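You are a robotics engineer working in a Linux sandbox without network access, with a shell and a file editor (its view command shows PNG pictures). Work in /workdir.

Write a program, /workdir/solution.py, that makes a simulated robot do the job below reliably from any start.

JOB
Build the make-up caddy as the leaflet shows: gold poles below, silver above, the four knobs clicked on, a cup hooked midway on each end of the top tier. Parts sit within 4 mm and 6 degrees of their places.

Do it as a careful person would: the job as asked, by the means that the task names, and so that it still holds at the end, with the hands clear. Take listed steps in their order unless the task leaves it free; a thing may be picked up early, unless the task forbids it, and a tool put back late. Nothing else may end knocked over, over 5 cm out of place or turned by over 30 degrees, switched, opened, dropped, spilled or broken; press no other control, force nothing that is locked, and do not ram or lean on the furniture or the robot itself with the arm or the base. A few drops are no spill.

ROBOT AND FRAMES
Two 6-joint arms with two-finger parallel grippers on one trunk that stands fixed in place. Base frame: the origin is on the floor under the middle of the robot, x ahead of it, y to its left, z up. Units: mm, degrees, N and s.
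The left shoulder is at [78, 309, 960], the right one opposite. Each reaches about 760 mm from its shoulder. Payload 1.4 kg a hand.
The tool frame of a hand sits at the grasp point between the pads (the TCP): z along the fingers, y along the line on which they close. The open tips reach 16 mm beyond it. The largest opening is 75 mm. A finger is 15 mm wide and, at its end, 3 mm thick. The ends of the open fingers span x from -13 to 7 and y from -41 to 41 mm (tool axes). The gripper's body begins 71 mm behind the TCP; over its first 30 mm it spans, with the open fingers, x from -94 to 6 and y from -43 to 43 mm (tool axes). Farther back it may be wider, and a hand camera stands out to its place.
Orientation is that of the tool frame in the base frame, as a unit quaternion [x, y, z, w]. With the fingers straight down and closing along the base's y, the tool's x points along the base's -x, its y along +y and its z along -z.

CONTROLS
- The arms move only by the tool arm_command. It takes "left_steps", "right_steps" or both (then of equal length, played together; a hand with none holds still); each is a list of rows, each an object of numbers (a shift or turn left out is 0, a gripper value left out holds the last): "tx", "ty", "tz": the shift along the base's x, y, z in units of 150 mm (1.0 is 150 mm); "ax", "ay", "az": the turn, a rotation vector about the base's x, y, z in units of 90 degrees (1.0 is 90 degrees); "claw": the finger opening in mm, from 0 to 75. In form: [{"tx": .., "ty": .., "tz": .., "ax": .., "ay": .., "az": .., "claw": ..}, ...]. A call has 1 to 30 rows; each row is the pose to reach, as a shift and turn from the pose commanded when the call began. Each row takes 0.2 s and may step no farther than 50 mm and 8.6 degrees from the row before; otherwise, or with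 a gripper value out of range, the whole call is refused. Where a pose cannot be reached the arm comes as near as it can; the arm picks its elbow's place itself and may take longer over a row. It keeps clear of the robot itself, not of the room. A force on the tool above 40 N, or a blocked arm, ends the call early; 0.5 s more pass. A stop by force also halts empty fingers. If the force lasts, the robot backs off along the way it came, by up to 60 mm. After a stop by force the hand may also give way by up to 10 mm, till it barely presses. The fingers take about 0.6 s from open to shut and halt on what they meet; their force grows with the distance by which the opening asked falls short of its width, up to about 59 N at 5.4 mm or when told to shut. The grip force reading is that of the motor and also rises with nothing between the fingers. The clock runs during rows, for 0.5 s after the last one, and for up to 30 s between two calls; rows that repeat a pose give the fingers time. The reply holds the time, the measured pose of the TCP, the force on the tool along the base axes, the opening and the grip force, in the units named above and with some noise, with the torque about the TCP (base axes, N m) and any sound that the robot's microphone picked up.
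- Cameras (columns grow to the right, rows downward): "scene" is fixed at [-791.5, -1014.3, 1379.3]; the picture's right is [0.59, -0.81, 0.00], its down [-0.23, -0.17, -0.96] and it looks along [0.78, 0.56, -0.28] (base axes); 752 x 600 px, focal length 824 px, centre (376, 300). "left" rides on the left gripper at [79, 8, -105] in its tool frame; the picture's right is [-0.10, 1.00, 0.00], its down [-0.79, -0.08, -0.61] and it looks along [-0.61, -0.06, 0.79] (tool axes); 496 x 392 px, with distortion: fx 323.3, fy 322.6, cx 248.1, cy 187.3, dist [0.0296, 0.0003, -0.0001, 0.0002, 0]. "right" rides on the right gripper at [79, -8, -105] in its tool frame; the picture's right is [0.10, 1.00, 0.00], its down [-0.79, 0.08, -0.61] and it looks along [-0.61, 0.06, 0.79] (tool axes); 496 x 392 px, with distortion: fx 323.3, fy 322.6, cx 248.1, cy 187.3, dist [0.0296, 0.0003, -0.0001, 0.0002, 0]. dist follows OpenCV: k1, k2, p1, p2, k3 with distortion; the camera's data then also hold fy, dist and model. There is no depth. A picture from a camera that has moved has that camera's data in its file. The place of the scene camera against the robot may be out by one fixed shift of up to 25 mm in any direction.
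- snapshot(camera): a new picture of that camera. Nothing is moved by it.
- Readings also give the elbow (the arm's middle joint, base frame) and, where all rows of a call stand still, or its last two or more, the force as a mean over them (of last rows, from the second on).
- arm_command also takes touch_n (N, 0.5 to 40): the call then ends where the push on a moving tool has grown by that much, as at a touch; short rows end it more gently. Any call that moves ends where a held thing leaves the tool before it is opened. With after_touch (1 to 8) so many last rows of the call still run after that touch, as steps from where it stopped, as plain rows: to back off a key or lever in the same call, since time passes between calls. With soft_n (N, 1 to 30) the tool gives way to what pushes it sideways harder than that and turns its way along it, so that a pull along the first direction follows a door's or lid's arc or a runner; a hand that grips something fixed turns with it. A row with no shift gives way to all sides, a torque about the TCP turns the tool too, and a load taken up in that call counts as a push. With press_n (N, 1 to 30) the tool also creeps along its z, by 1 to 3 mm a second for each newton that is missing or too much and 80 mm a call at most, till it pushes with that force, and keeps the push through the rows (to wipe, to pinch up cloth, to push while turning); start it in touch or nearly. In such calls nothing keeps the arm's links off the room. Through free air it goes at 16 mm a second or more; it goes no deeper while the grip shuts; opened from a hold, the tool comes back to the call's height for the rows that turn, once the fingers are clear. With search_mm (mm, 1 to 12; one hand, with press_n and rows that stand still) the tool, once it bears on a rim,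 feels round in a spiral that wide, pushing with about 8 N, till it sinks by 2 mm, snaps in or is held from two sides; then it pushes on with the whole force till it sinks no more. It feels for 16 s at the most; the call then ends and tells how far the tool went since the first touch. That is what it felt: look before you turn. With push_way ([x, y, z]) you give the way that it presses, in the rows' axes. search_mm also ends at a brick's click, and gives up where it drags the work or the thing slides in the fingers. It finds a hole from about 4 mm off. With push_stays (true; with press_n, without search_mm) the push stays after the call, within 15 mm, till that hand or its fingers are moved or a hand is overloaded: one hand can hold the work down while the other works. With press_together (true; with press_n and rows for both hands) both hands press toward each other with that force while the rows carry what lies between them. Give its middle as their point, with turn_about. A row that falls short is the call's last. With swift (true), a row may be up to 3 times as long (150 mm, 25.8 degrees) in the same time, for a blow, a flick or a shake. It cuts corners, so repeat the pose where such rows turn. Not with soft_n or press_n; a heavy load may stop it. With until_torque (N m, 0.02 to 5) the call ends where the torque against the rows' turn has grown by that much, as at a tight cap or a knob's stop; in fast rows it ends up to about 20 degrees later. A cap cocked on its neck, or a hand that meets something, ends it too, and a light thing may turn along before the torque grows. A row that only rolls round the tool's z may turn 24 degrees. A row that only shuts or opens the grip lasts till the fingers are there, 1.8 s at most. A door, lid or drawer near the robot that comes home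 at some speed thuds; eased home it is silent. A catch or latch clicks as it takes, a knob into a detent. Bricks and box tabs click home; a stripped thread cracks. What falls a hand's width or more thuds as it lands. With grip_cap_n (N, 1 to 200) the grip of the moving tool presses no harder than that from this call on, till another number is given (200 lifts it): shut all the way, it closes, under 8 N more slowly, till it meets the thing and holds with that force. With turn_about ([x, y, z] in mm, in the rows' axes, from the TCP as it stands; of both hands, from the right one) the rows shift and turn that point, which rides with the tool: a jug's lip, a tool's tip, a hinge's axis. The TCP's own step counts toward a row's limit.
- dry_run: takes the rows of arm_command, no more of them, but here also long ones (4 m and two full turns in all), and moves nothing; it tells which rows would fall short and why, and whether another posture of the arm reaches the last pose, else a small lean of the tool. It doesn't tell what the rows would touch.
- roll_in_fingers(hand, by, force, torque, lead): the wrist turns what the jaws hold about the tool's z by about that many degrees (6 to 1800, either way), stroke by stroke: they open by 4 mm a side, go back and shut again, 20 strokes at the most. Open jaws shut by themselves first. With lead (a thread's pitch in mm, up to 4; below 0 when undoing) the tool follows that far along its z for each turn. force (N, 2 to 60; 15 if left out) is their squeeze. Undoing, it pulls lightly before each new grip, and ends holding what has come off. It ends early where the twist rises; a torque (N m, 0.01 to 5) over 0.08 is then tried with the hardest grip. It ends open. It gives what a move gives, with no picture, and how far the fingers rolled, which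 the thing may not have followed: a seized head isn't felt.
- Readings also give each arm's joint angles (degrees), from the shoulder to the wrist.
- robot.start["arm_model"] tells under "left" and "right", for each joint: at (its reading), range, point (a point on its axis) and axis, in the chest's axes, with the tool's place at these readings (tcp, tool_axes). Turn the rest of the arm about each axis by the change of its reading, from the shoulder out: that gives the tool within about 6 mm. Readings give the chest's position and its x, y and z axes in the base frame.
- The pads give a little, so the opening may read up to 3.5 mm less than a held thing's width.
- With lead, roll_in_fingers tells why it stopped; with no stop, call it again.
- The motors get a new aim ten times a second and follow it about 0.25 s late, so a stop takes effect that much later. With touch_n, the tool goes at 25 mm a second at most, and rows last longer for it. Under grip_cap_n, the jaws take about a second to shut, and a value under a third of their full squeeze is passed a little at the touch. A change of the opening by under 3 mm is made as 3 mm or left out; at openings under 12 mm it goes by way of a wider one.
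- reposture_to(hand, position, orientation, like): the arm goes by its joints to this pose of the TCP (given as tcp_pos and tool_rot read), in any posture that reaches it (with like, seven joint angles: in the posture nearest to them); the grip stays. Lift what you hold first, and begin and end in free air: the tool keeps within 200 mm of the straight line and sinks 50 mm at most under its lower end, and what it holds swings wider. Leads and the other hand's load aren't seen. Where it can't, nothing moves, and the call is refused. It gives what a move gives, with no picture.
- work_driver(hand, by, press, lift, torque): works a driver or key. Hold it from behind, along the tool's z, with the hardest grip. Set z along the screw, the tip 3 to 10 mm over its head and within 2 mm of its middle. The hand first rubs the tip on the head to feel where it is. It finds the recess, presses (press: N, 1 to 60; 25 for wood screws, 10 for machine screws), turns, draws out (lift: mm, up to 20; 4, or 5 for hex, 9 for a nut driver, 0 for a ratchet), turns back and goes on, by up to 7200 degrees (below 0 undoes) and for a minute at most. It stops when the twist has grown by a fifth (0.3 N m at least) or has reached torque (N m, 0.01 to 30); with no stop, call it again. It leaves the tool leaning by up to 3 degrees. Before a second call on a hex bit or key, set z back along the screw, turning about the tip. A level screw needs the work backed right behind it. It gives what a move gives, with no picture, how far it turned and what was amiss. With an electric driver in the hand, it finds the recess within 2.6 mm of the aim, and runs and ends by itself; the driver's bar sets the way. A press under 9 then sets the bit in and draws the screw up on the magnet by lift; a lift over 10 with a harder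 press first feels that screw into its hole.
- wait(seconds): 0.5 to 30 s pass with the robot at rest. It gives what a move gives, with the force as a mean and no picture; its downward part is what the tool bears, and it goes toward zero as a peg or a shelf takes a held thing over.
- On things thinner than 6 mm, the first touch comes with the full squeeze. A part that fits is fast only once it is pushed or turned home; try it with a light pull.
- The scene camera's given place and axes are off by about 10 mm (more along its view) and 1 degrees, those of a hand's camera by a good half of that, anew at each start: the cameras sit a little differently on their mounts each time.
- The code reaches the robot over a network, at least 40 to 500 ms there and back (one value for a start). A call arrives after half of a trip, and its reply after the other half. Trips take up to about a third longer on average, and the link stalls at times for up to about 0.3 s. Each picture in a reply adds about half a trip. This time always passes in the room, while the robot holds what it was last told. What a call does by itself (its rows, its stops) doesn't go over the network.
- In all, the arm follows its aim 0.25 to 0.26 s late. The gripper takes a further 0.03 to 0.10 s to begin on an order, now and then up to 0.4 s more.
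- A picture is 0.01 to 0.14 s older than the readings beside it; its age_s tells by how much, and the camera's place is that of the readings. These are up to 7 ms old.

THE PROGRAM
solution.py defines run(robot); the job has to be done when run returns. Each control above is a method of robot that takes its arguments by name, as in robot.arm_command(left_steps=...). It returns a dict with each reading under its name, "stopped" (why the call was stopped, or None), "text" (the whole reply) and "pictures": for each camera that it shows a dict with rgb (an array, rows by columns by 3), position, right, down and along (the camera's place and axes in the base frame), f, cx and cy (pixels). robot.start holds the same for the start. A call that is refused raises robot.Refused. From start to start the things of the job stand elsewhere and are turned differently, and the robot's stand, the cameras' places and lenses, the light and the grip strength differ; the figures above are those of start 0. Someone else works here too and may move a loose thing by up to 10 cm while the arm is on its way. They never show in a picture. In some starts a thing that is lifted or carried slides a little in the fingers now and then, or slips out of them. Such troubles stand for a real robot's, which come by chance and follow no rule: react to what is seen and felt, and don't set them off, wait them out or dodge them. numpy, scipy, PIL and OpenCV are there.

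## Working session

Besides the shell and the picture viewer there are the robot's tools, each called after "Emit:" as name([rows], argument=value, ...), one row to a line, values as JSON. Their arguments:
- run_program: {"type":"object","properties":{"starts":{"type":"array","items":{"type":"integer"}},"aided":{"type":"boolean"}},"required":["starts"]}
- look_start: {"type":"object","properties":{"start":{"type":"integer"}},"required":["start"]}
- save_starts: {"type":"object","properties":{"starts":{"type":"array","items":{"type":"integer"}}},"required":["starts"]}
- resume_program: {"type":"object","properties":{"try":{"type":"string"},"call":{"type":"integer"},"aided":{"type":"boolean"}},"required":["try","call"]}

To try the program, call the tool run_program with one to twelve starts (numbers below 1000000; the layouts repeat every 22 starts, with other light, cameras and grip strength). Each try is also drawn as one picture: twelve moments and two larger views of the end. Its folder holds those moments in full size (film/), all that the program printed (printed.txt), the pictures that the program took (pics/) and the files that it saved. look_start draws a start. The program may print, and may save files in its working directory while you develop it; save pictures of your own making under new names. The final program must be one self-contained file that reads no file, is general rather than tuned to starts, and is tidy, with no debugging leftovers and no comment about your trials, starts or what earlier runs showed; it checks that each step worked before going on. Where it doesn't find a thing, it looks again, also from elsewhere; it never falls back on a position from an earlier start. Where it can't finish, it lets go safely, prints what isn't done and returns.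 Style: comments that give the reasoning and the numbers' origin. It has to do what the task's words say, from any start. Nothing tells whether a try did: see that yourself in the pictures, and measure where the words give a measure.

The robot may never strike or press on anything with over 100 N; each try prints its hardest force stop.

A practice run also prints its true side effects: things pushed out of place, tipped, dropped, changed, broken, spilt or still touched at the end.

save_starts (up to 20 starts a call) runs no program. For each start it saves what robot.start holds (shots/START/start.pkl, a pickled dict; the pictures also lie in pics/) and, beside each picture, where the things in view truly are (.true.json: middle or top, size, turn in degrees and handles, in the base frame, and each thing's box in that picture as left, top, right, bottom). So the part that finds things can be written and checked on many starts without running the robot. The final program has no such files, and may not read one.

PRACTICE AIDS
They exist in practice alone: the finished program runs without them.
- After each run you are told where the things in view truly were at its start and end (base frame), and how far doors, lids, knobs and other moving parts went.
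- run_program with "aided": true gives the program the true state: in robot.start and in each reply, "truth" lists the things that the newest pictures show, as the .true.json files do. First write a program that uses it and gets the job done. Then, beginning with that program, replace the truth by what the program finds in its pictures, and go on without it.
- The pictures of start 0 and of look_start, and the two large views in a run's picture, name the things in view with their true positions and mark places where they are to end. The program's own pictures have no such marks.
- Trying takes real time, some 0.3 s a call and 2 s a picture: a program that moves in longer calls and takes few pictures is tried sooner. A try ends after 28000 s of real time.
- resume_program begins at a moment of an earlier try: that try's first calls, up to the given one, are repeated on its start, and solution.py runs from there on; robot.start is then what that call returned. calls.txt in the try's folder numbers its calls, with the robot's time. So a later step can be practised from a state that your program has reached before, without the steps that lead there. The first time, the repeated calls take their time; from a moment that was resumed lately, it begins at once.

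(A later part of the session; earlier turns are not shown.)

```bash
cd /workdir; cat dev/mont.py; cat dev/dbg.py; sed -n '828,845p' runs/015_start3/calls.log | cut -c1-250; grep -n "^8[2-4][0-9] " runs/015_start3/calls.log | cut -c1-260; python3 dev/mont.py 1 0.6 runs/015_start3/ov/0831.jpg runs/015_start3/ov/0835.jpg runs/015_start3/ov/0839.jpg
```

```text
import sys,cv2,numpy as np,glob
def mont(ims,cols=3,scale=1.0,labels=None):
    ims=[cv2.resize(i,None,fx=scale,fy=scale,interpolation=cv2.INTER_CUBIC) if scale!=1 else i.copy() for i in ims]
    h=max(i.shape[0] for i in ims); w=max(i.shape[1] for i in ims)
    out=np.zeros((h*((len(ims)+cols-1)//cols),w*cols,3),np.uint8)
    for k,i in enumerate(ims):
        if labels: cv2.putText(i,str(labels[k]),(3,14),0,0.5,(0,255,255),1)
        out[k//cols*h:k//cols*h+i.shape[0],k%cols*w:k%cols*w+i.shape[1]]=i
    return out
if __name__=='__main__':
    fs=sys.argv[3:]
    ims=[cv2.imread(f) for f in fs]
    ims=[cv2.rotate(i,cv2.ROTATE_180) if i.shape[0]==392 else i for i in ims]
    cv2.imwrite('/workdir/tmp/m.png',mont(ims,int(sys.argv[1]),float(sys.argv[2]),[f.split('/')[-1][:-4] for f in fs]))
import sys,pickle,time; sys.path.insert(0,'/workdir/dev')
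import numpy as np, cv2
import caddy as c
from mont import mont
np.set_printoptions(precision=2,suppress=True,linewidth=200,legacy='1.25')
def draw(v,seen,sc=2):
    im=cv2.resize(np.clip(v.rgb[...,::-1],0,255).astype(np.uint8),None,fx=sc,fy=sc,interpolation=cv2.INTER_CUBIC)
    for s in seen:
        if s.view is not v: continue
        px=v.pixels(c.apply(c.inverse(v.T)@s.thing.T,s.points))
        for p,h in zip(px,s.hits):
            col=(0,255,0) if h>.5 else (255,255,0) if h>0 else (0,0,255)
            x,y=((p+.5)*sc-.5).round().astype(int); im[max(y,0):y+(2 if sc>1 else 1),max(x,0):x+(2 if sc>1 else 1)]=col
    return cv2.rotate(im,cv2.ROTATE_180)
KN={'base':(c.BASE,42),'tier':(c.TIER,26),'gold':(c.GOLD,118),'silver':(c.SILVER,87),'cup':(c.CUP,45),'knob':(c.KNOB,36)}
def truth_kind(t): return ([v[0] for k,v in KN.items() if k in t['name']]+[None])[0]
def camT(p): return c.pose(np.array([p['right'],p['down'],p['along']]).T,p['position'])
1210 1696.8 arm_command right 2 [0.8 -1.7 -5.0 0.0 0.2 -0.3]   [307.0, -138.0, 1031.8] F [0.0, -0.1, -0.9] w 2.2 50.7  
1211 1697.9 arm_command right 2 [-0.2 2.2 -5.0 -0.1 -0.2 0.3]   [305.2, -136.1, 1026.6] F [0.8, 0.5, 0.9] w 2.2 50.8  
1212 1699.0 arm_command right 2 [1.6 0.3 -4.9 -0.2 -0.1 -0.2]   [306.3, -135.0, 1021.8] F [0.3, 0.2, -0.3] w 2.2 51.3  
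1213 1699.8 arm_command right 1 [-2.9 -1.3 0.1 -0.2 0.5 0.2]   [305.0, -135.4, 1021.3] F [0.5, 0.5, 0.2] w 2.2 50.6  
1214 1701.9 arm_command right 7 [-0.0 -0.0 36.0 -0.0 0.0 0.0]   [305.4, -136.2, 1057.3] F [-0.4, -0.1, -0.6] w 2.2 50.9  
1217 1706.0 arm_command right 1 [2.2 0.2 -3.1 0.1 -0.5 -0.8]   [306.7, -136.1, 1055.0] F [-0.7, 0.2, 1.1] w 2.2 50.6  
1220 1709.7 arm_command right 2 [1.5 -0.1 -9.9 -0.0 -0.6 -0.1]   [306.9, -136.6, 1044.5] F [-0.4, 2.2, 0.2] w 2.2 50.9  
1221 1710.6 arm_command right 1 [1.3 0.6 0.6 -0.0 0.1 0.4]   [307.4, -137.1, 1044.5] F [-0.6, -0.1, -1.1] w 2.2 51.2  
1224 1714.2 arm_command right 1 [0.9 1.0 0.8 -0.0 0.2 0.4]   [310.6, -135.0, 1046.6] F [-0.3, -0.7, -1.0] w 2.2 50.9  
1225 1715.1 arm_command right 1 [-2.2 -1.1 -1.4 -0.1 0.3 0.0]   [309.6, -135.7, 1044.7] F [-0.7, -0.8, 0.1] w 2.2 51.3  
1226 1716.0 arm_command right 1 [-0.8 -0.3 0.4 0.2 0.0 -0.2]   [309.2, -136.2, 1044.6] F [1.1, 1.5, 0.7] w 2.2 51.1  
1227 1716.8 arm_command right 1 [-0.4 0.1 0.3 0.1 0.0 -0.1]   [308.0, -136.7, 1044.4] F [0.9, 1.1, 0.7] w 2.2 51.0  
1228 1717.9 arm_command right 2 [0.4 0.7 -5.0 -0.0 -0.1 -0.2]   [307.7, -136.6, 1039.2] F [0.2, 0.0, 0.0] w 2.2 51.2  
1229 1719.0 arm_command right 2 [0.7 0.6 -5.1 0.1 -0.2 -0.3]   [307.6, -135.9, 1034.7] F [0.8, 1.1, 1.5] w 2.2 50.4  
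1230 1720.0 arm_command right 2 [-0.4 -0.1 -5.1 0.1 -0.2 -0.0]   [308.0, -135.3, 1030.1] F [0.2, -0.6, -0.4] w 2.2 51.7  
1231 1721.1 arm_command right 2 [-0.8 -0.7 -5.0 -0.1 -0.1 0.3]   [306.5, -137.0, 1024.1] F [1.3, 0.6, 0.7] w 2.2 51.4  
1232 1722.1 arm_command right 2 [0.7 1.1 -4.9 -0.1 -0.1 0.4]   [307.3, -135.4, 1020.9] F [-0.1, -0.7, -0.6] w 2.2 50.8  
1233 1723.0 arm_command right 1 [-1.3 -0.7 1.1 0.0 0.5 -0.3]   [307.7, -135.7, 1021.7] F [-0.4, -0.3, 0.2] w 2.2 50.9  
570:821 1179.5 arm_command left 3 [0.6 -3.6 -27.8 0.1 0.4 -2.2]   [515.4, 264.6, 818.1] F [0.5, 0.1, 0.7] w 19.6 0.1  
571:823 1181.3 arm_command left 3 [0.2 -0.6 -23.1 0.1 -0.2 -1.0]   [516.0, 263.1, 795.8] F [-1.3, 0.7, 0.6] w 19.6 0.0  
572:824 1182.2 arm_command left 1 [-0.5 1.2 -0.8 0.0 0.1 -0.2]   [516.5, 263.7, 795.0] F [1.0, 0.4, 0.9] w 19.6 0.1  
573:825 1183.1 arm_command left 1 [-0.7 0.4 0.0 0.1 0.1 0.4]   [516.0, 263.9, 794.6] F [1.8, 0.8, 0.9] w 19.6 0.0  
574:826 1184.5 arm_command left 3 [0.0 0.0 0.0 0.0 0.0 0.0] 0.0 {'grip_cap_n': 200} [514.5, 264.1, 792.5] F [2.6, -0.3, -0.8] w 2.2 51.2  
575:827 1186.2 arm_command left 5 [-0.4 -0.0 52.5 -0.0 -0.0 -0.0]   [515.2, 265.4, 843.1] F [2.3, -0.4, -0.8] w 2.2 50.7  
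576:829 1186.2 dry_run right 7 [52.9 194.4 6.5 0.3 3.3 -15.7]   None F None w None None  
577:830 1189.3 arm_command right 7 [52.9 194.4 6.5 0.3 3.3 -15.7]   [401.9, -5.6, 1038.7] F [-1.2, -1.2, -1.1] w 75.1 0.1  
578:832 1189.3 dry_run left 19 [-96.3 -135.1 172.3 -0.5 0.6 99.8]   None F None w None None  
579:833 1195.1 arm_command left 19 [-96.3 -135.1 172.3 -0.5 0.6 99.8]   [418.5, 130.9, 1014.6] F [1.4, -0.8, 1.2] w 2.2 50.9  
580:836 1198.1 arm_command left 3 [1.5 4.9 -25.0 0.4 -0.7 1.4]   [421.6, 131.2, 1002.8] F [-3.7, 2.0, 18.8] w 2.2 50.6  
581:837 1199.2 arm_command left 2 [-1.8 4.4 -13.1 1.6 2.0 0.3]   [425.2, 130.7, 996.1] F [-4.9, 3.4, 23.5] w 2.2 50.9  
582:840 1203.8 arm_command left 2 [3.5 1.3 -16.0 3.0 -0.1 -0.8]   [440.6, 128.5, 990.3] F [-6.1, 4.9, 32.4] w 3.3 50.6  ['heard: pop, pop']
583:841 1205.1 arm_command left 2 [-11.7 3.4 -10.1 1.5 3.1 -1.3]   [458.0, 121.9, 1001.7] F [-2.0, 0.8, 8.9] w 2.2 51.4 stopped in row 2 (left hand): the force on the tool passed its limit at 40 N (the readings are from after the stop); the commanded pose is n
584:843 1206.4 arm_command left 2 [-0.1 0.0 12.5 0.0 0.0 -0.0]   [449.3, 126.7, 1004.7] F [-1.4, 1.2, 0.9] w 2.2 50.8  
585:844 1207.4 arm_command left 2 [8.5 -4.8 9.6 -1.5 -2.5 -0.0]   [452.6, 124.5, 1009.3] F [1.0, -0.5, 0.8] w 1.9 50.5  
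586:845 1207.4 dry_run right 6 [42.9 -59.8 -4.9 -22.4 -2.6 14.7]   None F None w None None  
587:846 1209.9 arm_command right 6 [42.9 -59.8 -4.9 -22.4 -2.6 14.7]   [445.6, -63.0, 1034.8] F [-0.9, -1.0, -1.9] w 75.1 0.1  
588:848 1209.9 dry_run left 11 [-181.8 305.6 1.3 -5.9 37.7 15.3]   None F None w None None  
589:849 1213.2 arm_command left 11 [-181.8 305.6 1.3 -5.9 37.7 15.3]   [273.8, 429.3, 1013.8] F [1.9, 0.4, 0.5] w 1.9 50.8  
```

View /workdir/tmp/m.png

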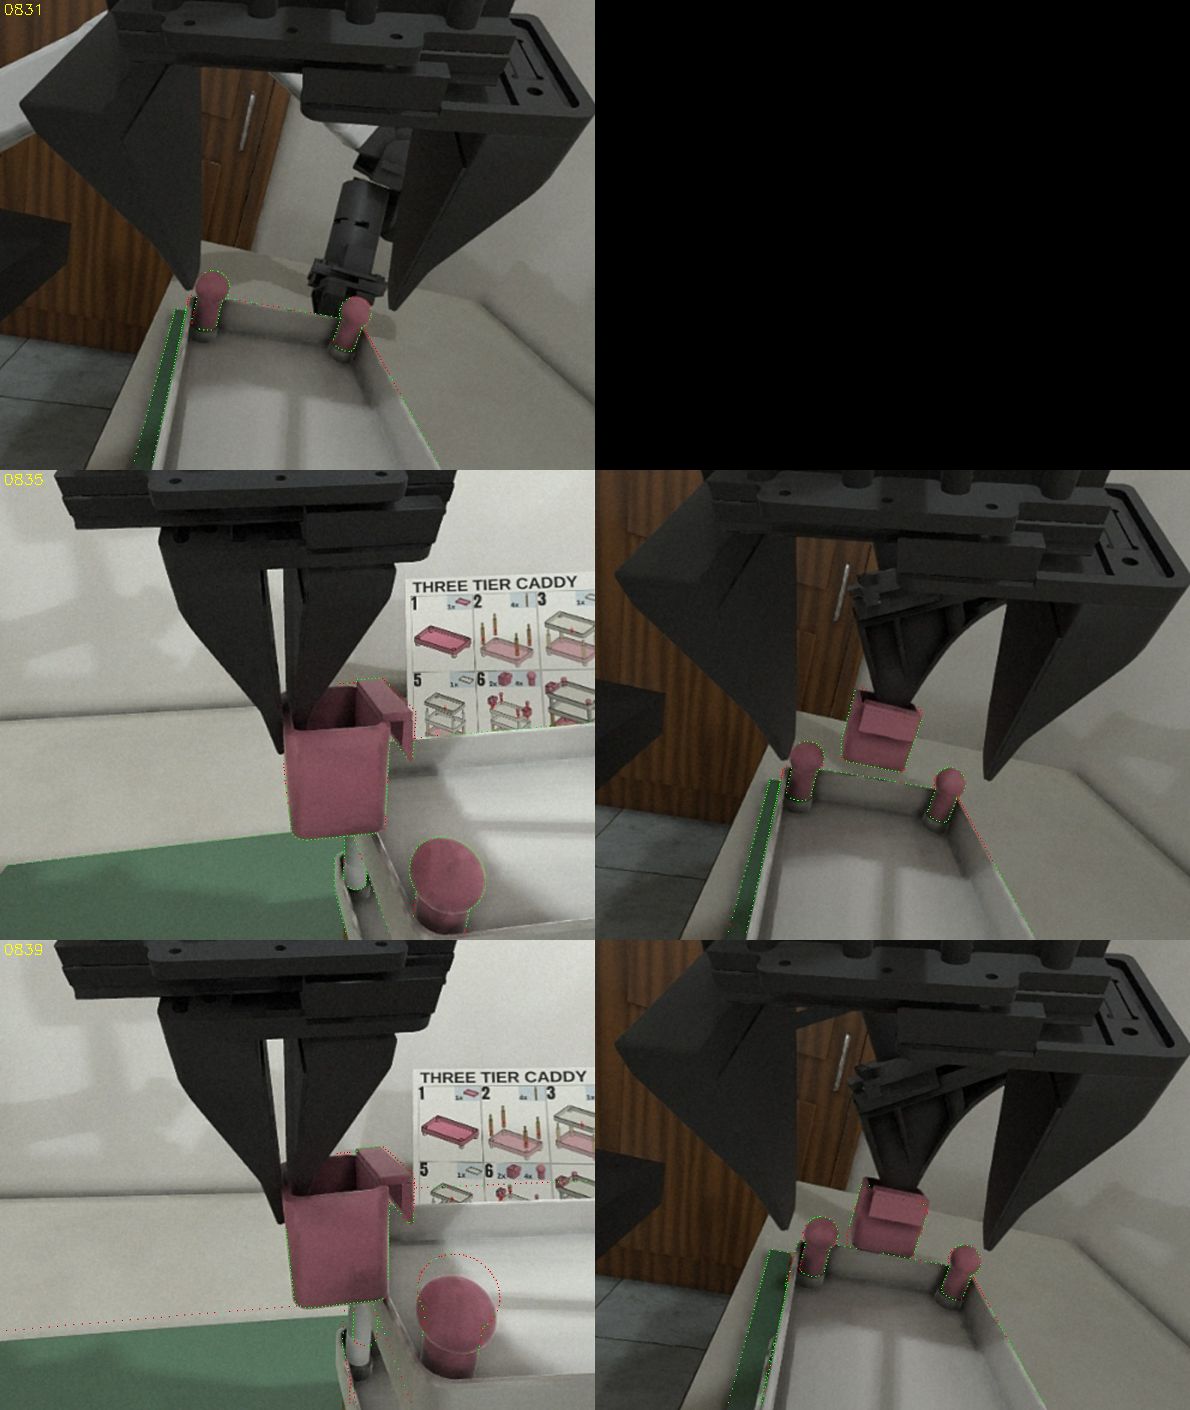

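```bash
cd /workdir; cat > dev/lg.py <<'EOF'
"""lg.py RUN START A B : log and calls between call numbers A and B, merged"""
import sys,re
run,st,a,b=sys.argv[1],sys.argv[2],int(sys.argv[3]),int(sys.argv[4]); d=f'/workdir/runs/{run}_start{st}/' if run!='sim' else f'/workdir/tmp/sim_{st}/'
L=[]
for k,f in enumerate(('calls.log','log.txt')):
    for n,l in enumerate(open(d+f)):
        w=l.split()
        if w and w[0].isdigit() and a<=int(w[0])<=b and 'dry_run' not in l and (' merit ' not in l or '-m' in sys.argv):
            l=l.replace('arm_command ','').replace('{\'grip_cap_n\': ','cap').replace(', ',' ')
            if k==0 and '-l' in sys.argv: continue
            L.append((int(w[0]),k,n,' '.join([w[0]]+l.split()[2:])[:200]))
for x in sorted(L): print(('  > ' if x[1]==0 else '')+x[3])
EOF
python3 dev/lg.py 015 1 815 860
```

```text
  > 815 right 2 [-0.0 -0.3 -5.0 -0.1 -0.0 -0.0] [374.5 -113.3 989.1] F [0.9 -0.2 2.6] w 19.1 54.3
815 push [-0.3 1.4 -3.5 0.4 -0.1 0.0] 983.67 [0.9 -0.2 2.6] 3.85
  > 816 right 2 [0.3 -1.4 -5.0 -0.4 0.1 -0.0] [374.8 -111.5 987.9] F [-0.8 0.0 4.8] w 19.1 54.2
816 push [0.1 3.4 -1.3 1.8 -0.4 0.7] 982.39 [-0.8 0.0 4.8] 7.60
  > 817 right 6 [-0.5 -10.0 -11.3 -5.1 1.4 -1.9] [374.5 -114.4 986.6] F [0.7 -0.6 10.3] w 19.1 53.5
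817 push [-0.3 0.4 -1.5 -0.0 -0.2 -0.0] 981.22 [0.7 -0.6 10.3] 17.63
  > 818 right 3 [-0.1 -4.5 -6.7 -1.9 0.8 -0.7] [374.9 -114.7 985.1] F [-0.5 0.2 13.3] w 19.1 54.0 ['heard: snap']
818 push [0.1 0.1 -1.5 -0.3 0.5 -0.4] 979.74 [-0.5 0.2 13.3] 22.88 snap
  > 819 right 4 [-0.4 16.5 25.9 7.7 -2.2 2.6] [373.5 -114.9 988.3] F [1.6 -0.7 -1.0] w 19.1 53.4
819 eased [-1.3 0.1 0.1 0.3 0.1 -0.0] [1.6 -0.7 -1.0] True snap
  > 820 right 3 [0.0 0.0 0.0 0.0 0.0 0.0] 35.0 cap200} [373.7 -114.7 988.5] F [0.5 -0.2 0.1] w 35.1 0.1
  > 821 right 4 [-0.2 -0.0 44.7 0.0 0.0 -0.0] [376.0 -113.2 1032.4] F [-0.3 0.3 0.2] w 35.1 0.0
823 look ((knob 0.80))
823 seated [0.2 0.4 0.0 -0.1 0.0 0.0] snap
824 done knob 4 cpu 420.22
824 == cup 1
824 direct (inf 0.27) left
  > 825 left 3 [0.0 0.0 0.0 0.0 0.0 0.0] 20.0 cap200} [276.4 -74.6 1036.3] F [-0.3 0.3 0.3] w 20.3 0.0
  > 827 left 18 [149.1 236.2 -193.0 -8.5 6.6 -15.3] [426.1 162.0 845.1] F [-1.2 -0.4 0.9] w 20.3 0.1
828 look ((cup 0.79))
828 pick cup [0.3 1.2 -0.2 -0.0 0.1 0.5]
  > 829 left 4 [-3.5 -0.2 -33.4 0.4 -0.5 -0.2] [421.2 160.8 811.9] F [-0.1 0.3 0.2] w 20.3 0.0
830 look ((cup 0.62))
830 pick cup [-0.2 1.1 -0.2 0.1 0.0 0.4]
  > 831 left 3 [0.4 0.4 -22.3 0.5 -0.1 0.1] [423.2 158.9 789.2] F [0.6 -0.2 0.9] w 20.3 0.0
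  > 832 left 1 [-1.4 2.3 0.5 0.0 -0.2 0.1] [420.7 161.6 787.4] F [1.4 -0.3 -1.2] w 20.3 0.0
  > 833 left 1 [0.8 -0.3 1.7 -0.1 -0.1 0.0] [421.7 161.0 789.3] F [0.1 0.2 -0.9] w 20.3 0.1
833 at [0.2 0.2 0.5 0.0 0.3 0.0] [0.1 0.2 -0.9]
  > 834 left 3 [0.0 0.0 0.0 0.0 0.0 0.0] 0.0 cap200} [423.2 161.4 789.9] F [0.4 0.3 0.0] w 2.0 54.1
834 width 2.00 2.00
  > 835 left 5 [-0.1 0.0 50.0 0.0 0.0 -0.0] [422.7 162.1 840.6] F [1.0 -0.3 -2.4] w 2.0 53.9
836 look ((cup 0.75))
836 held [-0.6 -0.1 -0.6 -0.7 1.8 -0.3] 2.00
836 watch 0.01 200 [-21.2 -227.7 128.9] False
  > 838 right 6 [33.0 102.8 15.0 -28.0 -16.5 -0.7] [407.8 -10.7 1048.5] F [-0.9 -0.1 -0.7] w 35.1 0.1
  > 839 right 3 [0.0 0.0 0.0 0.0 0.0 0.0] 75.0 cap200} [408.3 -10.2 1048.4] F [-1.1 -1.0 -1.0] w 75.1 0.1
840 look ((tier 0.81))
  > 842 left 14 [13.6 -47.5 170.6 0.3 -1.5 26.3] [432.3 115.9 1011.8] F [-0.9 0.4 -0.5] w 2.0 54.7
844 look ((cup 0.72) (tier 0.88))
844 hover [-0.7 -0.1 -0.5 -0.6 0.3 0.1]
  > 845 left 3 [3.3 1.1 -25.0 -0.6 1.0 1.1] [447.5 110.8 1001.7] F [-2.9 3.3 13.6] w 2.0 53.9
  > 846 left 2 [-11.9 6.1 -14.6 2.2 3.2 -0.4] [449.4 109.5 996.7] F [-2.8 3.1 18.6] w 2.3 54.1
848 refit cup 0.30 204 0.78 212 2.43 23.04
848 refit base 0.19 315 0.57 323 6.49 119.94
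848 look ((cup 0.83) (tier 0.38))
848 watched 61.00 106.00
848 gap 12 [8.2 -4.2 40.7 -4.5 0.3 1.6] [-8.5 2.9 4.1 -2.0 4.5 1.2]
  > 849 left 3 [-7.8 3.4 -22.3 4.5 -0.3 -1.7] [453.8 106.9 987.3] F [-5.6 2.9 25.3] w 2.3 53.6
  > 850 left 2 [-12.0 6.1 -12.5 2.2 3.4 -2.1] [456.7 107.9 984.9] F [-6.3 3.6 29.7] w 2.6 54.1
852 refit cup 0.19 186 0.64 200 2.17 44.68
852 refit base 0.25 336 0.52 330 3.98 87.96
852 look ((cup 0.64) (tier 0.53))
852 watched 36.00 129.61
852 gap 3 [9.7 -6.1 32.4 -2.6 1.2 3.8] [-8.3 -1.8 4.4 -0.7 5.6 2.3]
  > 853 left 2 [-9.0 6.5 -14.8 2.6 -1.2 -3.9] [459.0 105.3 982.7] F [-4.7 4.3 35.5] w 2.6 54.4
  > 854 left 2 [-10.9 8.8 -12.2 2.5 3.7 -1.7] [472.9 101.1 998.3] F [-3.7 1.7 8.4] w 2.0 53.7 stopped in row 2 (left hand): the force on the tool passed its limit at 43 N (the readings are from after the 
854 TROUBLE cup 1 the left arm was stopped: stopped in row 2 (left hand): the force on the tool passed its limit at 43 N (the readings are from after the stop); the commanded pose is now the measured 
855 done cup 1 cpu 435.25
  > 856 left 1 [-0.0 0.0 8.2 0.0 0.0 -0.0] [468.2 103.2 999.4] F [-0.7 -0.2 3.0] w 2.0 54.3
  > 857 left 1 [4.7 -2.1 7.3 -1.0 -1.6 0.3] [467.4 103.9 1000.0] F [-1.6 0.9 1.1] w 2.0 53.6
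  > 859 left 12 [-196.6 327.0 10.5 -7.0 55.0 20.8] [270.4 432.7 1005.4] F [-1.7 -0.3 -1.3] w 2.0 53.6
```

```bash
cd /workdir; python3 dev/lg.py 015 16 628 700
```

```text
  > 628 right 3 [0.0 0.0 0.0 0.0 0.0 0.0] 0.0 cap200} [258.9 140.2 771.2] F [-0.3 -0.7 0.8] w 19.1 50.8
628 width 19.10 21
  > 629 right 4 [-0.1 -0.2 44.8 0.0 0.0 -0.0] [259.1 142.8 812.2] F [-0.7 -0.3 -1.0] w 19.1 50.0
  > 630 right 1 [0.1 -3.0 3.6 -0.1 0.2 -0.1] [259.6 141.0 817.4] F [0.5 1.8 -0.3] w 19.1 50.2
631 refit knob 0.63 70 0.82 57 4.14 10.48
631 look ((knob 0.78))
631 held [2.8 0.3 -0.1 -0.4 -13.9 0.0] 19.10
631 watch -0.14 163 [4.5 250.8 108.6] False
  > 633 left 19 [206.5 -264.1 36.4 -13.4 -48.3 -111.3] [476.4 167.8 1047.2] F [-1.6 -0.2 -0.6] w 74.6 0.1
634 look ((tier 0.83))
  > 636 right 20 [202.4 -91.1 221.2 -29.8 -66.2 32.3] [461.2 45.2 1042.1] F [-0.9 0.1 0.5] w 19.1 50.1
638 kept knob 0.71 77 0.49 97 5.56 8.30
638 look ((knob 0.68) (tier 0.83))
638 hover [2.8 0.3 0.3 -0.1 -14.4 -0.5]
  > 639 right 3 [5.5 3.6 -23.4 0.4 0.2 0.3] [467.0 49.5 1018.9] F [1.1 1.4 0.0] w 19.1 50.5
641 kept knob 0.58 73 0.55 90 8.57 7.75
641 look ((knob 0.57) (tier 0.86))
641 watched 0.62 218.41
641 watch -0.07 157 [-0.2 242.7 89.9] False
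  > 643 left 4 [14.0 -15.0 -9.6 -4.9 15.8 9.1] [493.1 151.6 1036.9] F [2.3 -0.3 0.9] w 74.6 0.0
645 kept knob 0.64 73 0.49 92 6.57 7.84
645 look ((knob 0.62) (tier 0.86))
645 watched 0.54 167.48
645 watch -0.02 159 [-17.0 243.5 96.4] False
  > 647 left 3 [-6.8 4.1 3.2 0.7 6.2 7.0] [486.5 154.6 1040.4] F [-0.3 -0.9 1.0] w 74.6 0.1
649 kept knob 0.55 73 0.50 94 7.42 10.35
649 look ((knob 0.54) (tier 0.83))
649 watched 0.00 158.00
649 TROUBLE knob 2 the left hand finds no view of the knob
650 done knob 2 cpu 391.46
  > 651 right 3 [-0.1 -0.1 24.9 -0.0 0.0 0.0] [467.9 50.0 1041.5] F [-0.6 -2.6 -0.7] w 19.1 49.8
651 == knob 2
651 direct (0.49) right
651 watch 0.09 181 [-15.6 243.3 96.2] False
652 look ((tier 0.78))
  > 654 right 4 [-1.5 -3.9 3.7 -0.5 -1.2 15.2] [466.6 46.3 1042.8] F [1.7 2.3 1.1] w 19.1 50.3
656 look ((knob 0.67) (tier 0.72))
656 hover [0.1 -0.1 0.2 -0.0 -0.1 0.1]
  > 657 right 3 [0.3 0.1 -20.9 0.1 -0.2 0.0] [465.1 45.3 1023.6] F [0.6 1.4 -0.1] w 19.1 49.8
  > 658 right 1 [1.5 1.0 -1.7 0.0 -0.3 0.0] [466.6 47.0 1023.5] F [-1.0 -0.7 0.9] w 19.1 50.0
660 kept knob 0.57 81 0.54 91 6.61 9.78
660 look ((knob 0.56) (tier 0.67))
660 watched 2.03 168.71
660 watch 0.08 229 [-77.3 229.9 108.9] False
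  > 662 left 4 [-38.1 -8.2 10.0 -0.0 5.4 11.5] [445.9 146.0 1050.1] F [2.4 0.5 0.8] w 74.6 0.1
664 kept knob 0.67 73 0.53 91 7.16 5.76
664 look ((knob 0.65) (tier 0.71))
664 watched 3.21 156.21
664 watch 0.08 193 [-75.9 250.3 134.6] False
  > 666 left 4 [-8.1 19.8 12.4 10.2 -13.1 -8.7] [438.2 166.3 1061.2] F [0.7 0.5 0.2] w 74.6 0.1
668 kept knob 0.75 69 0.54 89 6.84 7.02
668 look ((knob 0.72) (tier 0.77))
668 watched 1.60 178.47
668 TROUBLE knob 2 the left hand finds no view of the knob
669 done knob 2 cpu 402.74
  > 670 right 2 [-0.1 -0.1 22.3 0.0 0.0 -0.0] [467.4 49.1 1042.5] F [-0.7 -0.9 -1.7] w 19.1 50.1
670 == knob 2
670 detour 0.79 right [339.0 -310.6 760.3]
  > 672 right 25 [-127.1 -383.8 -224.8 75.1 64.8 -91.6] [341.4 -335.9 817.9] F [0.8 -0.4 -0.8] w 19.1 50.7
  > 674 right 4 [-1.5 2.5 -39.8 0.6 0.0 0.2] [338.2 -334.1 781.5] F [-0.2 1.4 0.6] w 19.1 49.9
  > 675 right 1 [2.1 0.9 -3.4 -0.0 -0.1 0.1] [340.1 -333.1 776.6] F [-0.5 0.6 -0.8] w 19.1 50.1
676 refit knob 0.59 56 0.69 58 0.00 0.00
  > 677 right 2 [0.5 1.2 -1.8 -4.2 1.9 -1.1] [340.7 -331.1 775.3] F [-1.0 0.6 -0.3] w 19.1 49.8
677 push [0.0 0.9 -4.6 0.6 -0.4 0.1] 775.83 [-1.0 0.6 -0.3] 0.45 snap
  > 678 right 2 [0.1 -0.9 -4.6 -0.6 0.3 -0.1] [341.0 -330.6 772.5] F [-1.3 -2.0 3.6] w 19.1 49.9
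678 push [0.2 1.4 -3.2 0.3 -0.3 0.0] 772.92 [-1.3 -2.0 3.6] 2.27 snap
  > 679 right 2 [-0.2 -1.4 -4.8 -0.3 0.3 -0.1] [341.0 -330.9 771.3] F [-3.5 -5.0 14.3] w 19.1 50.2
679 push [0.3 1.1 -1.3 0.8 -0.2 -0.0] 771.84 [-3.5 -5.0 14.3] 5.91 snap
679 down [0.3 1.2 2.0 0.8 -0.3 0.0] [-3.5 -5.0 14.3]
  > 680 right 3 [0.0 0.0 0.0 0.0 0.0 0.0] 35.0 cap200} [336.4 -328.2 771.5] F [-6.9 -6.0 18.2] w 34.6 0.1
  > 681 right 4 [-0.3 0.1 45.5 0.0 0.0 -0.0] [340.6 -332.0 811.6] F [0.2 0.9 -0.9] w 35.0 0.0
  > 682 right 1 [-4.2 3.9 5.6 1.9 1.3 0.2] [337.0 -329.8 815.3] F [1.4 -0.3 -0.7] w 35.0 0.1
683 look ((knob 0.70))
683 rests [2.4 1.7 0.0 -0.0 -0.1 -0.8]
683 direct (0.83) right
  > 685 right 7 [1.9 -1.7 -3.2 17.4 -9.0 1.8] [337.7 -331.1 813.1] F [0.5 -0.4 1.5] w 35.0 0.1
686 kept knob 0.59 63 0.65 62 0.00 0.00
686 look ((knob 0.58))
686 pick knob [0.2 0.8 0.1 0.0 0.0 0.3]
  > 687 right 3 [1.1 -0.2 -24.1 0.4 -0.5 0.3] [338.8 -332.9 789.5] F [-1.0 0.7 0.6] w 35.0 0.1
688 look ((knob 0.70))
688 pick knob [0.3 1.0 0.2 0.0 0.0 0.2]
  > 689 right 3 [-0.0 1.0 -22.1 0.0 -0.1 -0.2] [339.0 -331.9 775.6] F [-3.0 -5.8 27.6] w 35.0 0.0
  > 690 right 1 [-0.2 0.0 -8.0 -1.6 0.0 0.1] [337.1 -329.6 771.2] F [-1.2 -11.0 39.3] w 35.0 0.0
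  > 691 right 1 [1.3 -1.6 -2.5 -0.8 -0.5 0.2] [339.2 -331.6 775.0] F [-0.1 -5.2 17.9] w 35.0 0.1 stopped in row 1 (right hand): the force on the tool passed its limit at 46 N (the readings are from after 
691 TROUBLE knob 2 the right arm was stopped: stopped in row 1 (right hand): the force on the tool passed its limit at 46 N (the readings are from after the stop); the commanded pose is now the measur
692 done knob 2 cpu 408.77
  > 693 right 3 [0.0 0.0 0.0 0.0 0.0 0.0] 35.0 cap200} [339.4 -331.7 775.0] F [-0.2 -3.9 18.8] w 35.0 0.0
  > 694 right 4 [-0.2 0.2 37.4 0.0 -0.0 -0.0] [336.9 -329.8 807.9] F [-0.1 -0.9 -0.4] w 35.0 0.0
  > 695 right 1 [2.6 -1.7 4.7 -0.2 -0.3 -0.1] [339.7 -330.9 811.4] F [0.5 -0.3 -1.0] w 35.0 0.0
  > 697 left 22 [-138.2 -362.1 -196.1 1.1 12.9 17.9] [299.8 -195.1 868.1] F [0.4 -1.4 0.9] w 74.6 0.2
  > 700 right 6 [77.3 14.2 132.1 -15.7 10.9 -11.2] [417.2 -318.5 944.6] F [0.4 -0.7 -0.2] w 35.0 0.1
```

```bash
cd /workdir; python3 dev/mont.py 2 0.6 runs/015_start16/ov/0631.jpg runs/015_start16/ov/0676.jpg runs/015_start16/ov/0683.jpg runs/015_start16/ov/0688.jpg; cp tmp/m.png tmp/m1.png;  python3 dev/mont.py 1 0.6 runs/015_start16/ov/0641.jpg runs/015_start16/ov/0660.jpg
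```

```text
(no output)
```

View /workdir/tmp/m1.png

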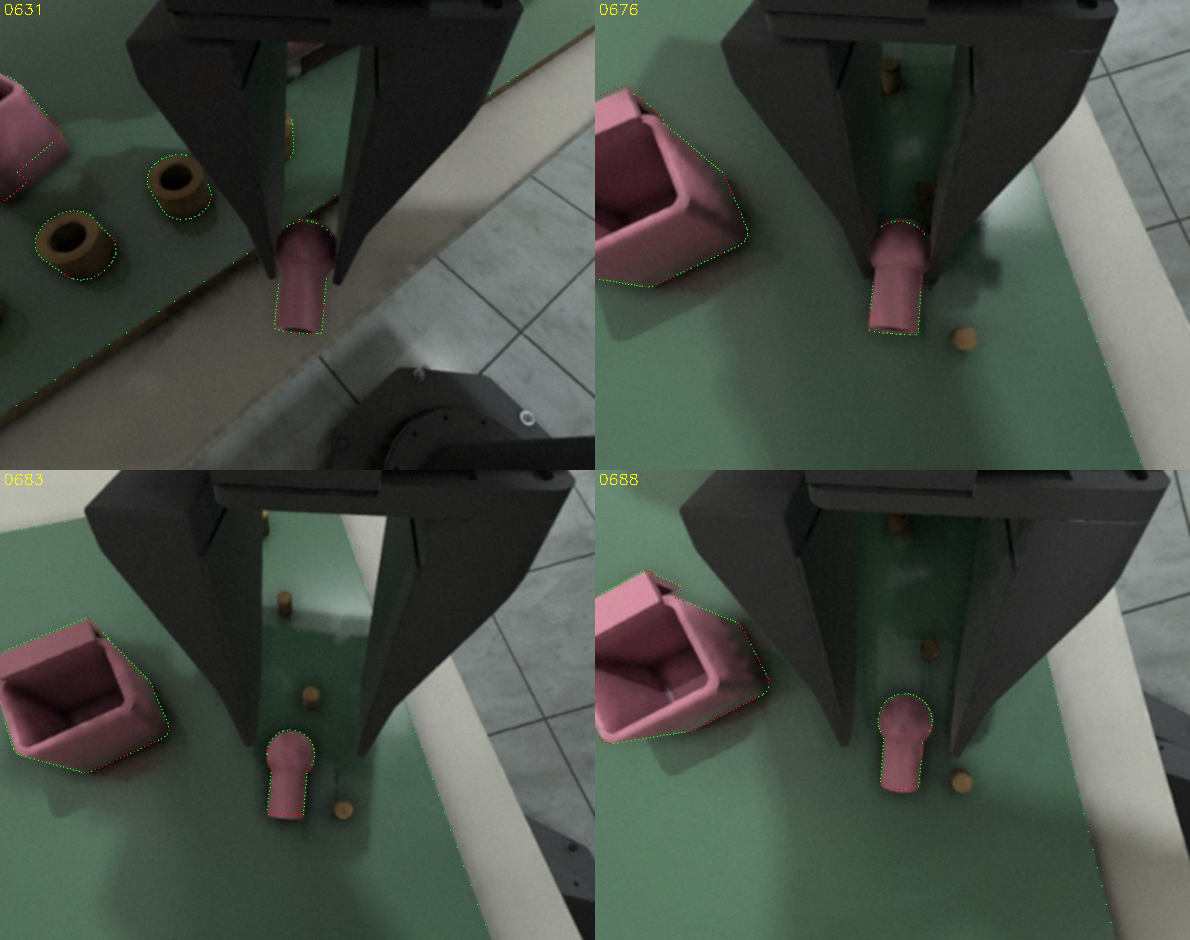

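View /workdir/tmp/m.png

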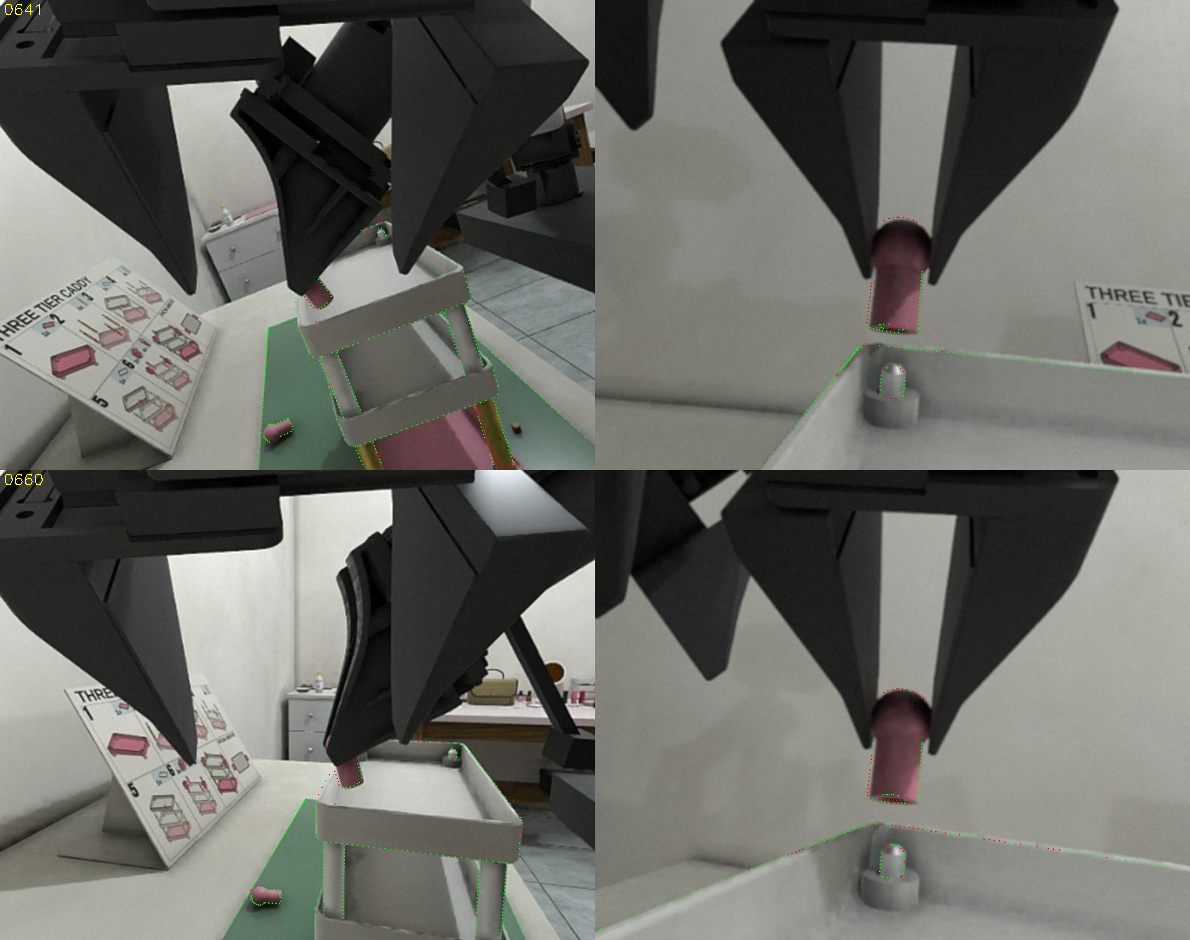

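```bash
cd /workdir; python3 dev/lg.py 015 7 478 530; tail -5 runs/015_start7/truth.log | cut -c1-700
```

```text
  > 478 right 5 [-0.2 -0.1 58.1 -0.0 -0.0 -0.0] [392.8 -163.9 992.8] F [0.5 -0.1 -0.4] w 33.6 0.0
480 look ((silver pole 0.87))
480 seated [0.6 0.9 -0.7 0.4 -0.4 -0.0]
481 done silver pole 4 cpu 260.37
481 == upper tier
481 prepare cup [336.2 -436.3 776.4] False 0.31
481 prepare cup [320.9 135.1 776.2] False 0.21
481 prepare knob [262.0 -284.2 763.9] False 0.05
481 prepare knob [483.6 -487.6 762.6] False 0.06
481 prepare knob [370.0 197.4 764.2] False 0.03
481 prepare knob [328.6 276.6 755.1] False 0.04
481 direct (1.09) right
  > 483 left 18 [-67.5 501.3 3.8 3.7 50.6 100.0] [270.3 431.9 1008.6] F [1.4 1.2 0.2] w 74.9 0.2
  > 484 right 3 [0.0 0.0 0.0 0.0 0.0 0.0] 22.0 cap200} [393.8 -164.2 994.7] F [-1.0 0.0 -0.2] w 21.6 0.0
  > 486 right 16 [138.8 346.9 -168.8 10.6 -30.4 -0.7] [531.5 184.2 825.6] F [1.7 1.3 -1.0] w 21.6 0.2
487 refit tier 0.49 112 0.81 126 14.87 11.00
487 look ((tier 0.79))
487 pick tier [-1.1 3.8 -14.7 0.8 -0.5 -0.5]
487 TROUBLE upper tier the tier has moved
488 done upper tier cpu 262.97
  > 489 right 3 [0.0 0.0 0.0 0.0 0.0 0.0] 22.0 cap200} [531.0 183.8 824.6] F [-0.4 0.3 -0.1] w 21.6 0.1
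489 == upper tier
489 prepare cup [336.2 -436.3 776.4] False 0.31
489 prepare cup [320.8 135.1 776.2] False 0.21
489 prepare knob [262.0 -284.3 763.9] False 0.05
489 prepare knob [483.6 -487.7 762.6] False 0.06
489 prepare knob [370.0 197.3 764.1] False 0.03
489 prepare knob [328.6 276.5 755.1] False 0.04
489 direct (3.58) left
  > 491 right 25 [-261.1 -613.7 185.4 -1.2 55.2 -33.8] [271.6 -431.7 1010.1] F [0.9 -0.5 0.7] w 21.6 0.0
  > 492 left 3 [0.0 0.0 0.0 0.0 0.0 0.0] 22.0 cap200} [269.6 430.7 1009.2] F [0.1 -0.1 -0.8] w 21.8 0.1
  > 494 left 16 [313.9 -372.1 -190.9 7.6 -30.6 -5.2] [583.7 58.2 819.9] F [1.3 -0.4 0.4] w 21.8 0.0
495 refit tier 0.50 152 0.70 157 6.60 9.65
495 look ((tier 0.69))
495 pick tier [-2.0 -8.0 -0.9 -0.6 0.9 0.3]
495 TROUBLE upper tier the tier has moved
496 done upper tier cpu 266.02
  > 497 left 3 [0.0 0.0 0.0 0.0 0.0 0.0] 22.0 cap200} [583.5 58.2 819.6] F [1.0 -0.4 0.3] w 21.8 0.0
497 == upper tier
497 prepare cup [336.1 -436.4 776.4] False 0.31
497 prepare cup [321.0 135.0 776.2] False 0.21
497 prepare knob [262.0 -284.3 763.9] False 0.05
497 prepare knob [483.5 -487.8 762.6] False 0.06
497 prepare knob [370.2 197.3 764.1] False 0.03
497 prepare knob [328.8 276.5 755.1] False 0.04
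497 direct (inf) left
497 detour 2.06 left [419.1 -261.6 752.9]
  > 499 left 17 [-113.4 37.0 7.7 -3.0 -12.4 -89.0] [470.3 97.3 824.9] F [1.3 0.3 -1.7] w 21.8 0.1
500 look ((tier 0.66))
500 pick tier [0.7 2.4 -1.5 0.9 -0.1 -0.4]
  > 501 left 3 [-0.8 -0.8 -24.0 0.4 -0.7 -1.1] [470.3 96.5 803.4] F [-0.6 0.0 0.3] w 21.8 0.0
  > 502 left 1 [-0.8 0.5 -2.3 0.3 0.1 0.1] [469.1 97.4 800.5] F [-1.5 -0.3 0.8] w 21.8 0.0
503 refit tier 0.40 84 0.72 82 2.12 5.19
503 look ((tier 0.70))
503 pick tier [3.1 1.3 -2.7 1.7 0.1 0.5]
  > 504 left 3 [2.6 -5.4 -22.7 0.8 0.3 1.1] [470.8 91.3 784.2] F [-4.3 6.5 15.6] w 21.6 0.1
  > 505 left 1 [1.4 0.8 -6.4 0.6 -0.6 -0.2] [470.2 91.5 781.7] F [-6.3 8.8 27.6] w 21.4 0.0
  > 506 left 1 [1.4 0.5 -2.7 0.4 -0.4 -0.1] [470.1 91.7 779.9] F [-8.1 10.7 29.7] w 21.1 0.0
  > 507 left 1 [1.1 0.3 -1.0 0.2 -0.5 -0.1] [469.8 92.0 779.2] F [-7.3 12.0 30.0] w 21.1 0.0
  > 508 left 1 [1.2 0.1 -0.7 0.2 -0.5 -0.0] [469.4 92.2 777.8] F [-7.5 11.5 31.2] w 21.1 0.0
508 at [2.9 0.1 -0.2 0.2 -0.8 -0.2] [-7.5 11.5 31.2]
  > 509 left 3 [0.0 0.0 0.0 0.0 0.0 0.0] 0.0 cap200} [472.3 90.4 783.9] F [-0.3 2.3 11.0] w 11.3 0.1 stopped in row 1 (left hand): the force on the tool passed its limit at 40 N (the readings are from aft
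509 TROUBLE upper tier the left arm was stopped: stopped in row 1 (left hand): the force on the tool passed its limit at 40 N (the readings are from after the stop); the commanded pose is now the meas
510 done upper tier cpu 274.42
  > 511 left 3 [0.0 0.0 0.0 0.0 0.0 0.0] 22.0 cap200} [468.7 89.1 784.6] F [-1.8 1.9 9.4] w 22.1 0.1
  > 512 left 4 [-0.5 0.2 41.4 -0.0 -0.0 -0.0] [472.1 92.0 819.4] F [1.1 -0.6 -1.5] w 22.3 0.1
  > 513 left 1 [-3.7 -2.3 6.7 -1.0 1.1 -0.4] [469.8 90.5 825.7] F [1.5 0.2 -1.1] w 22.3 0.1
  > 515 right 23 [207.6 356.1 -74.5 16.4 -29.9 104.9] [481.2 -75.9 936.6] F [-2.5 -0.6 -0.8] w 21.6 0.1
  > 516 right 3 [0.0 0.0 0.0 0.0 0.0 0.0] 75.0 cap200} [480.8 -75.0 936.9] F [-1.5 -0.3 -1.0] w 74.9 0.0
  > 519 right 20 [-165.8 160.0 -50.3 9.2 6.3 -85.9] [312.7 82.2 884.7] F [0.9 0.5 -1.1] w 74.9 0.1
  > 522 left 7 [50.4 177.8 70.6 13.8 -10.4 -21.7] [519.4 267.0 899.3] F [-1.6 -1.0 0.4] w 22.3 0.1
  > 523 left 3 [0.0 0.0 0.0 0.0 0.0 0.0] 75.0 cap200} [519.1 268.3 898.3] F [-2.3 -0.2 0.1] w 74.9 0.2
  > 526 left 10 [7.5 -148.8 137.7 43.5 -22.3 -30.4] [527.0 118.6 1035.3] F [1.2 -0.9 0.1] w 74.9 0.1
  > 529 right 18 [-42.8 -512.3 125.3 -1.5 32.0 -17.9] [271.3 -427.9 1010.5] F [0.9 -0.7 0.8] w 74.9 0.0
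539 upper tier | base [440 -81 775] y91 t0 | tier [571 124 766] y17 t4 | tier [440 -81 877] y-89 t0 | gold [487 8 833] y-31 t0 | silver [490 -168 919] y-89 t0 | gold [391 6 833] y-60 t0 | silver [394 -169 919] y-74 t0 | gold [394 -169 833] y-104 t0 | silver [392 7 919] y-103 t0 | gold [489 -168 833] y-148 t0 | silver [487 7 920] y-44 t0 | cup [339 131 776] y36 t0 | cup [342 -441 776] y155 t0 | knob [350 272 755] y-12 t83 | knob [390 192 764] y132 t83 | knob [490 -495 763] y-85 t82
540 upper tier | base [440 -81 775] y91 t0 | tier [571 124 766] y17 t4 | tier [440 -81 877] y-89 t0 | gold [487 8 833] y-31 t0 | silver [490 -168 919] y-89 t0 | gold [391 6 833] y-60 t0 | silver [394 -169 919] y-74 t0 | gold [394 -169 833] y-104 t0 | silver [392 7 919] y-103 t0 | gold [489 -168 833] y-148 t0 | silver [487 7 920] y-44 t0 | cup [339 131 776] y36 t0 | cup [342 -441 776] y155 t0 | knob [350 272 755] y-12 t83 | knob [390 192 764] y132 t83 | knob [490 -495 763] y-85 t82
555 inspection | base [440 -81 775] y91 t0 | tier [571 124 766] y17 t4 | tier [440 -81 877] y-89 t0 | gold [487 8 833] y-31 t0 | silver [490 -168 919] y-89 t0 | gold [391 6 833] y-60 t0 | silver [394 -169 919] y-74 t0 | gold [394 -169 833] y-104 t0 | silver [392 7 919] y-103 t0 | gold [489 -168 833] y-148 t0 | silver [487 7 920] y-44 t0 | cup [339 131 776] y36 t0 | cup [342 -441 776] y155 t0 | knob [390 192 764] y132 t83 | knob [490 -495 763] y-85 t82 | knob [271 -286 764] y117 t83
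558 leaving | base [440 -81 775] y91 t0 | tier [571 124 766] y17 t4 | tier [440 -81 877] y-89 t0 | gold [487 8 833] y-31 t0 | silver [490 -168 919] y-89 t0 | gold [391 6 833] y-60 t0 | silver [394 -169 919] y-74 t0 | gold [394 -169 833] y-104 t0 | silver [392 7 919] y-103 t0 | gold [489 -168 833] y-148 t0 | silver [487 7 920] y-44 t0 | cup [339 131 776] y36 t0 | cup [342 -441 776] y155 t0 | knob [390 192 764] y132 t83 | knob [490 -495 763] y-85 t82 | knob [271 -286 764] y117 t83
561 leaving | base [440 -81 775] y91 t0 | tier [571 124 766] y17 t4 | tier [440 -81 877] y-89 t0 | gold [487 8 833] y-31 t0 | silver [490 -168 919] y-89 t0 | gold [391 6 833] y-60 t0 | silver [394 -169 919] y-74 t0 | gold [394 -169 833] y-104 t0 | silver [392 7 919] y-103 t0 | gold [489 -168 833] y-148 t0 | silver [487 7 920] y-44 t0 | cup [339 131 776] y36 t0 | cup [342 -441 776] y155 t0 | knob [390 192 764] y132 t83 | knob [490 -495 763] y-85 t82 | knob [271 -286 764] y117 t83
```

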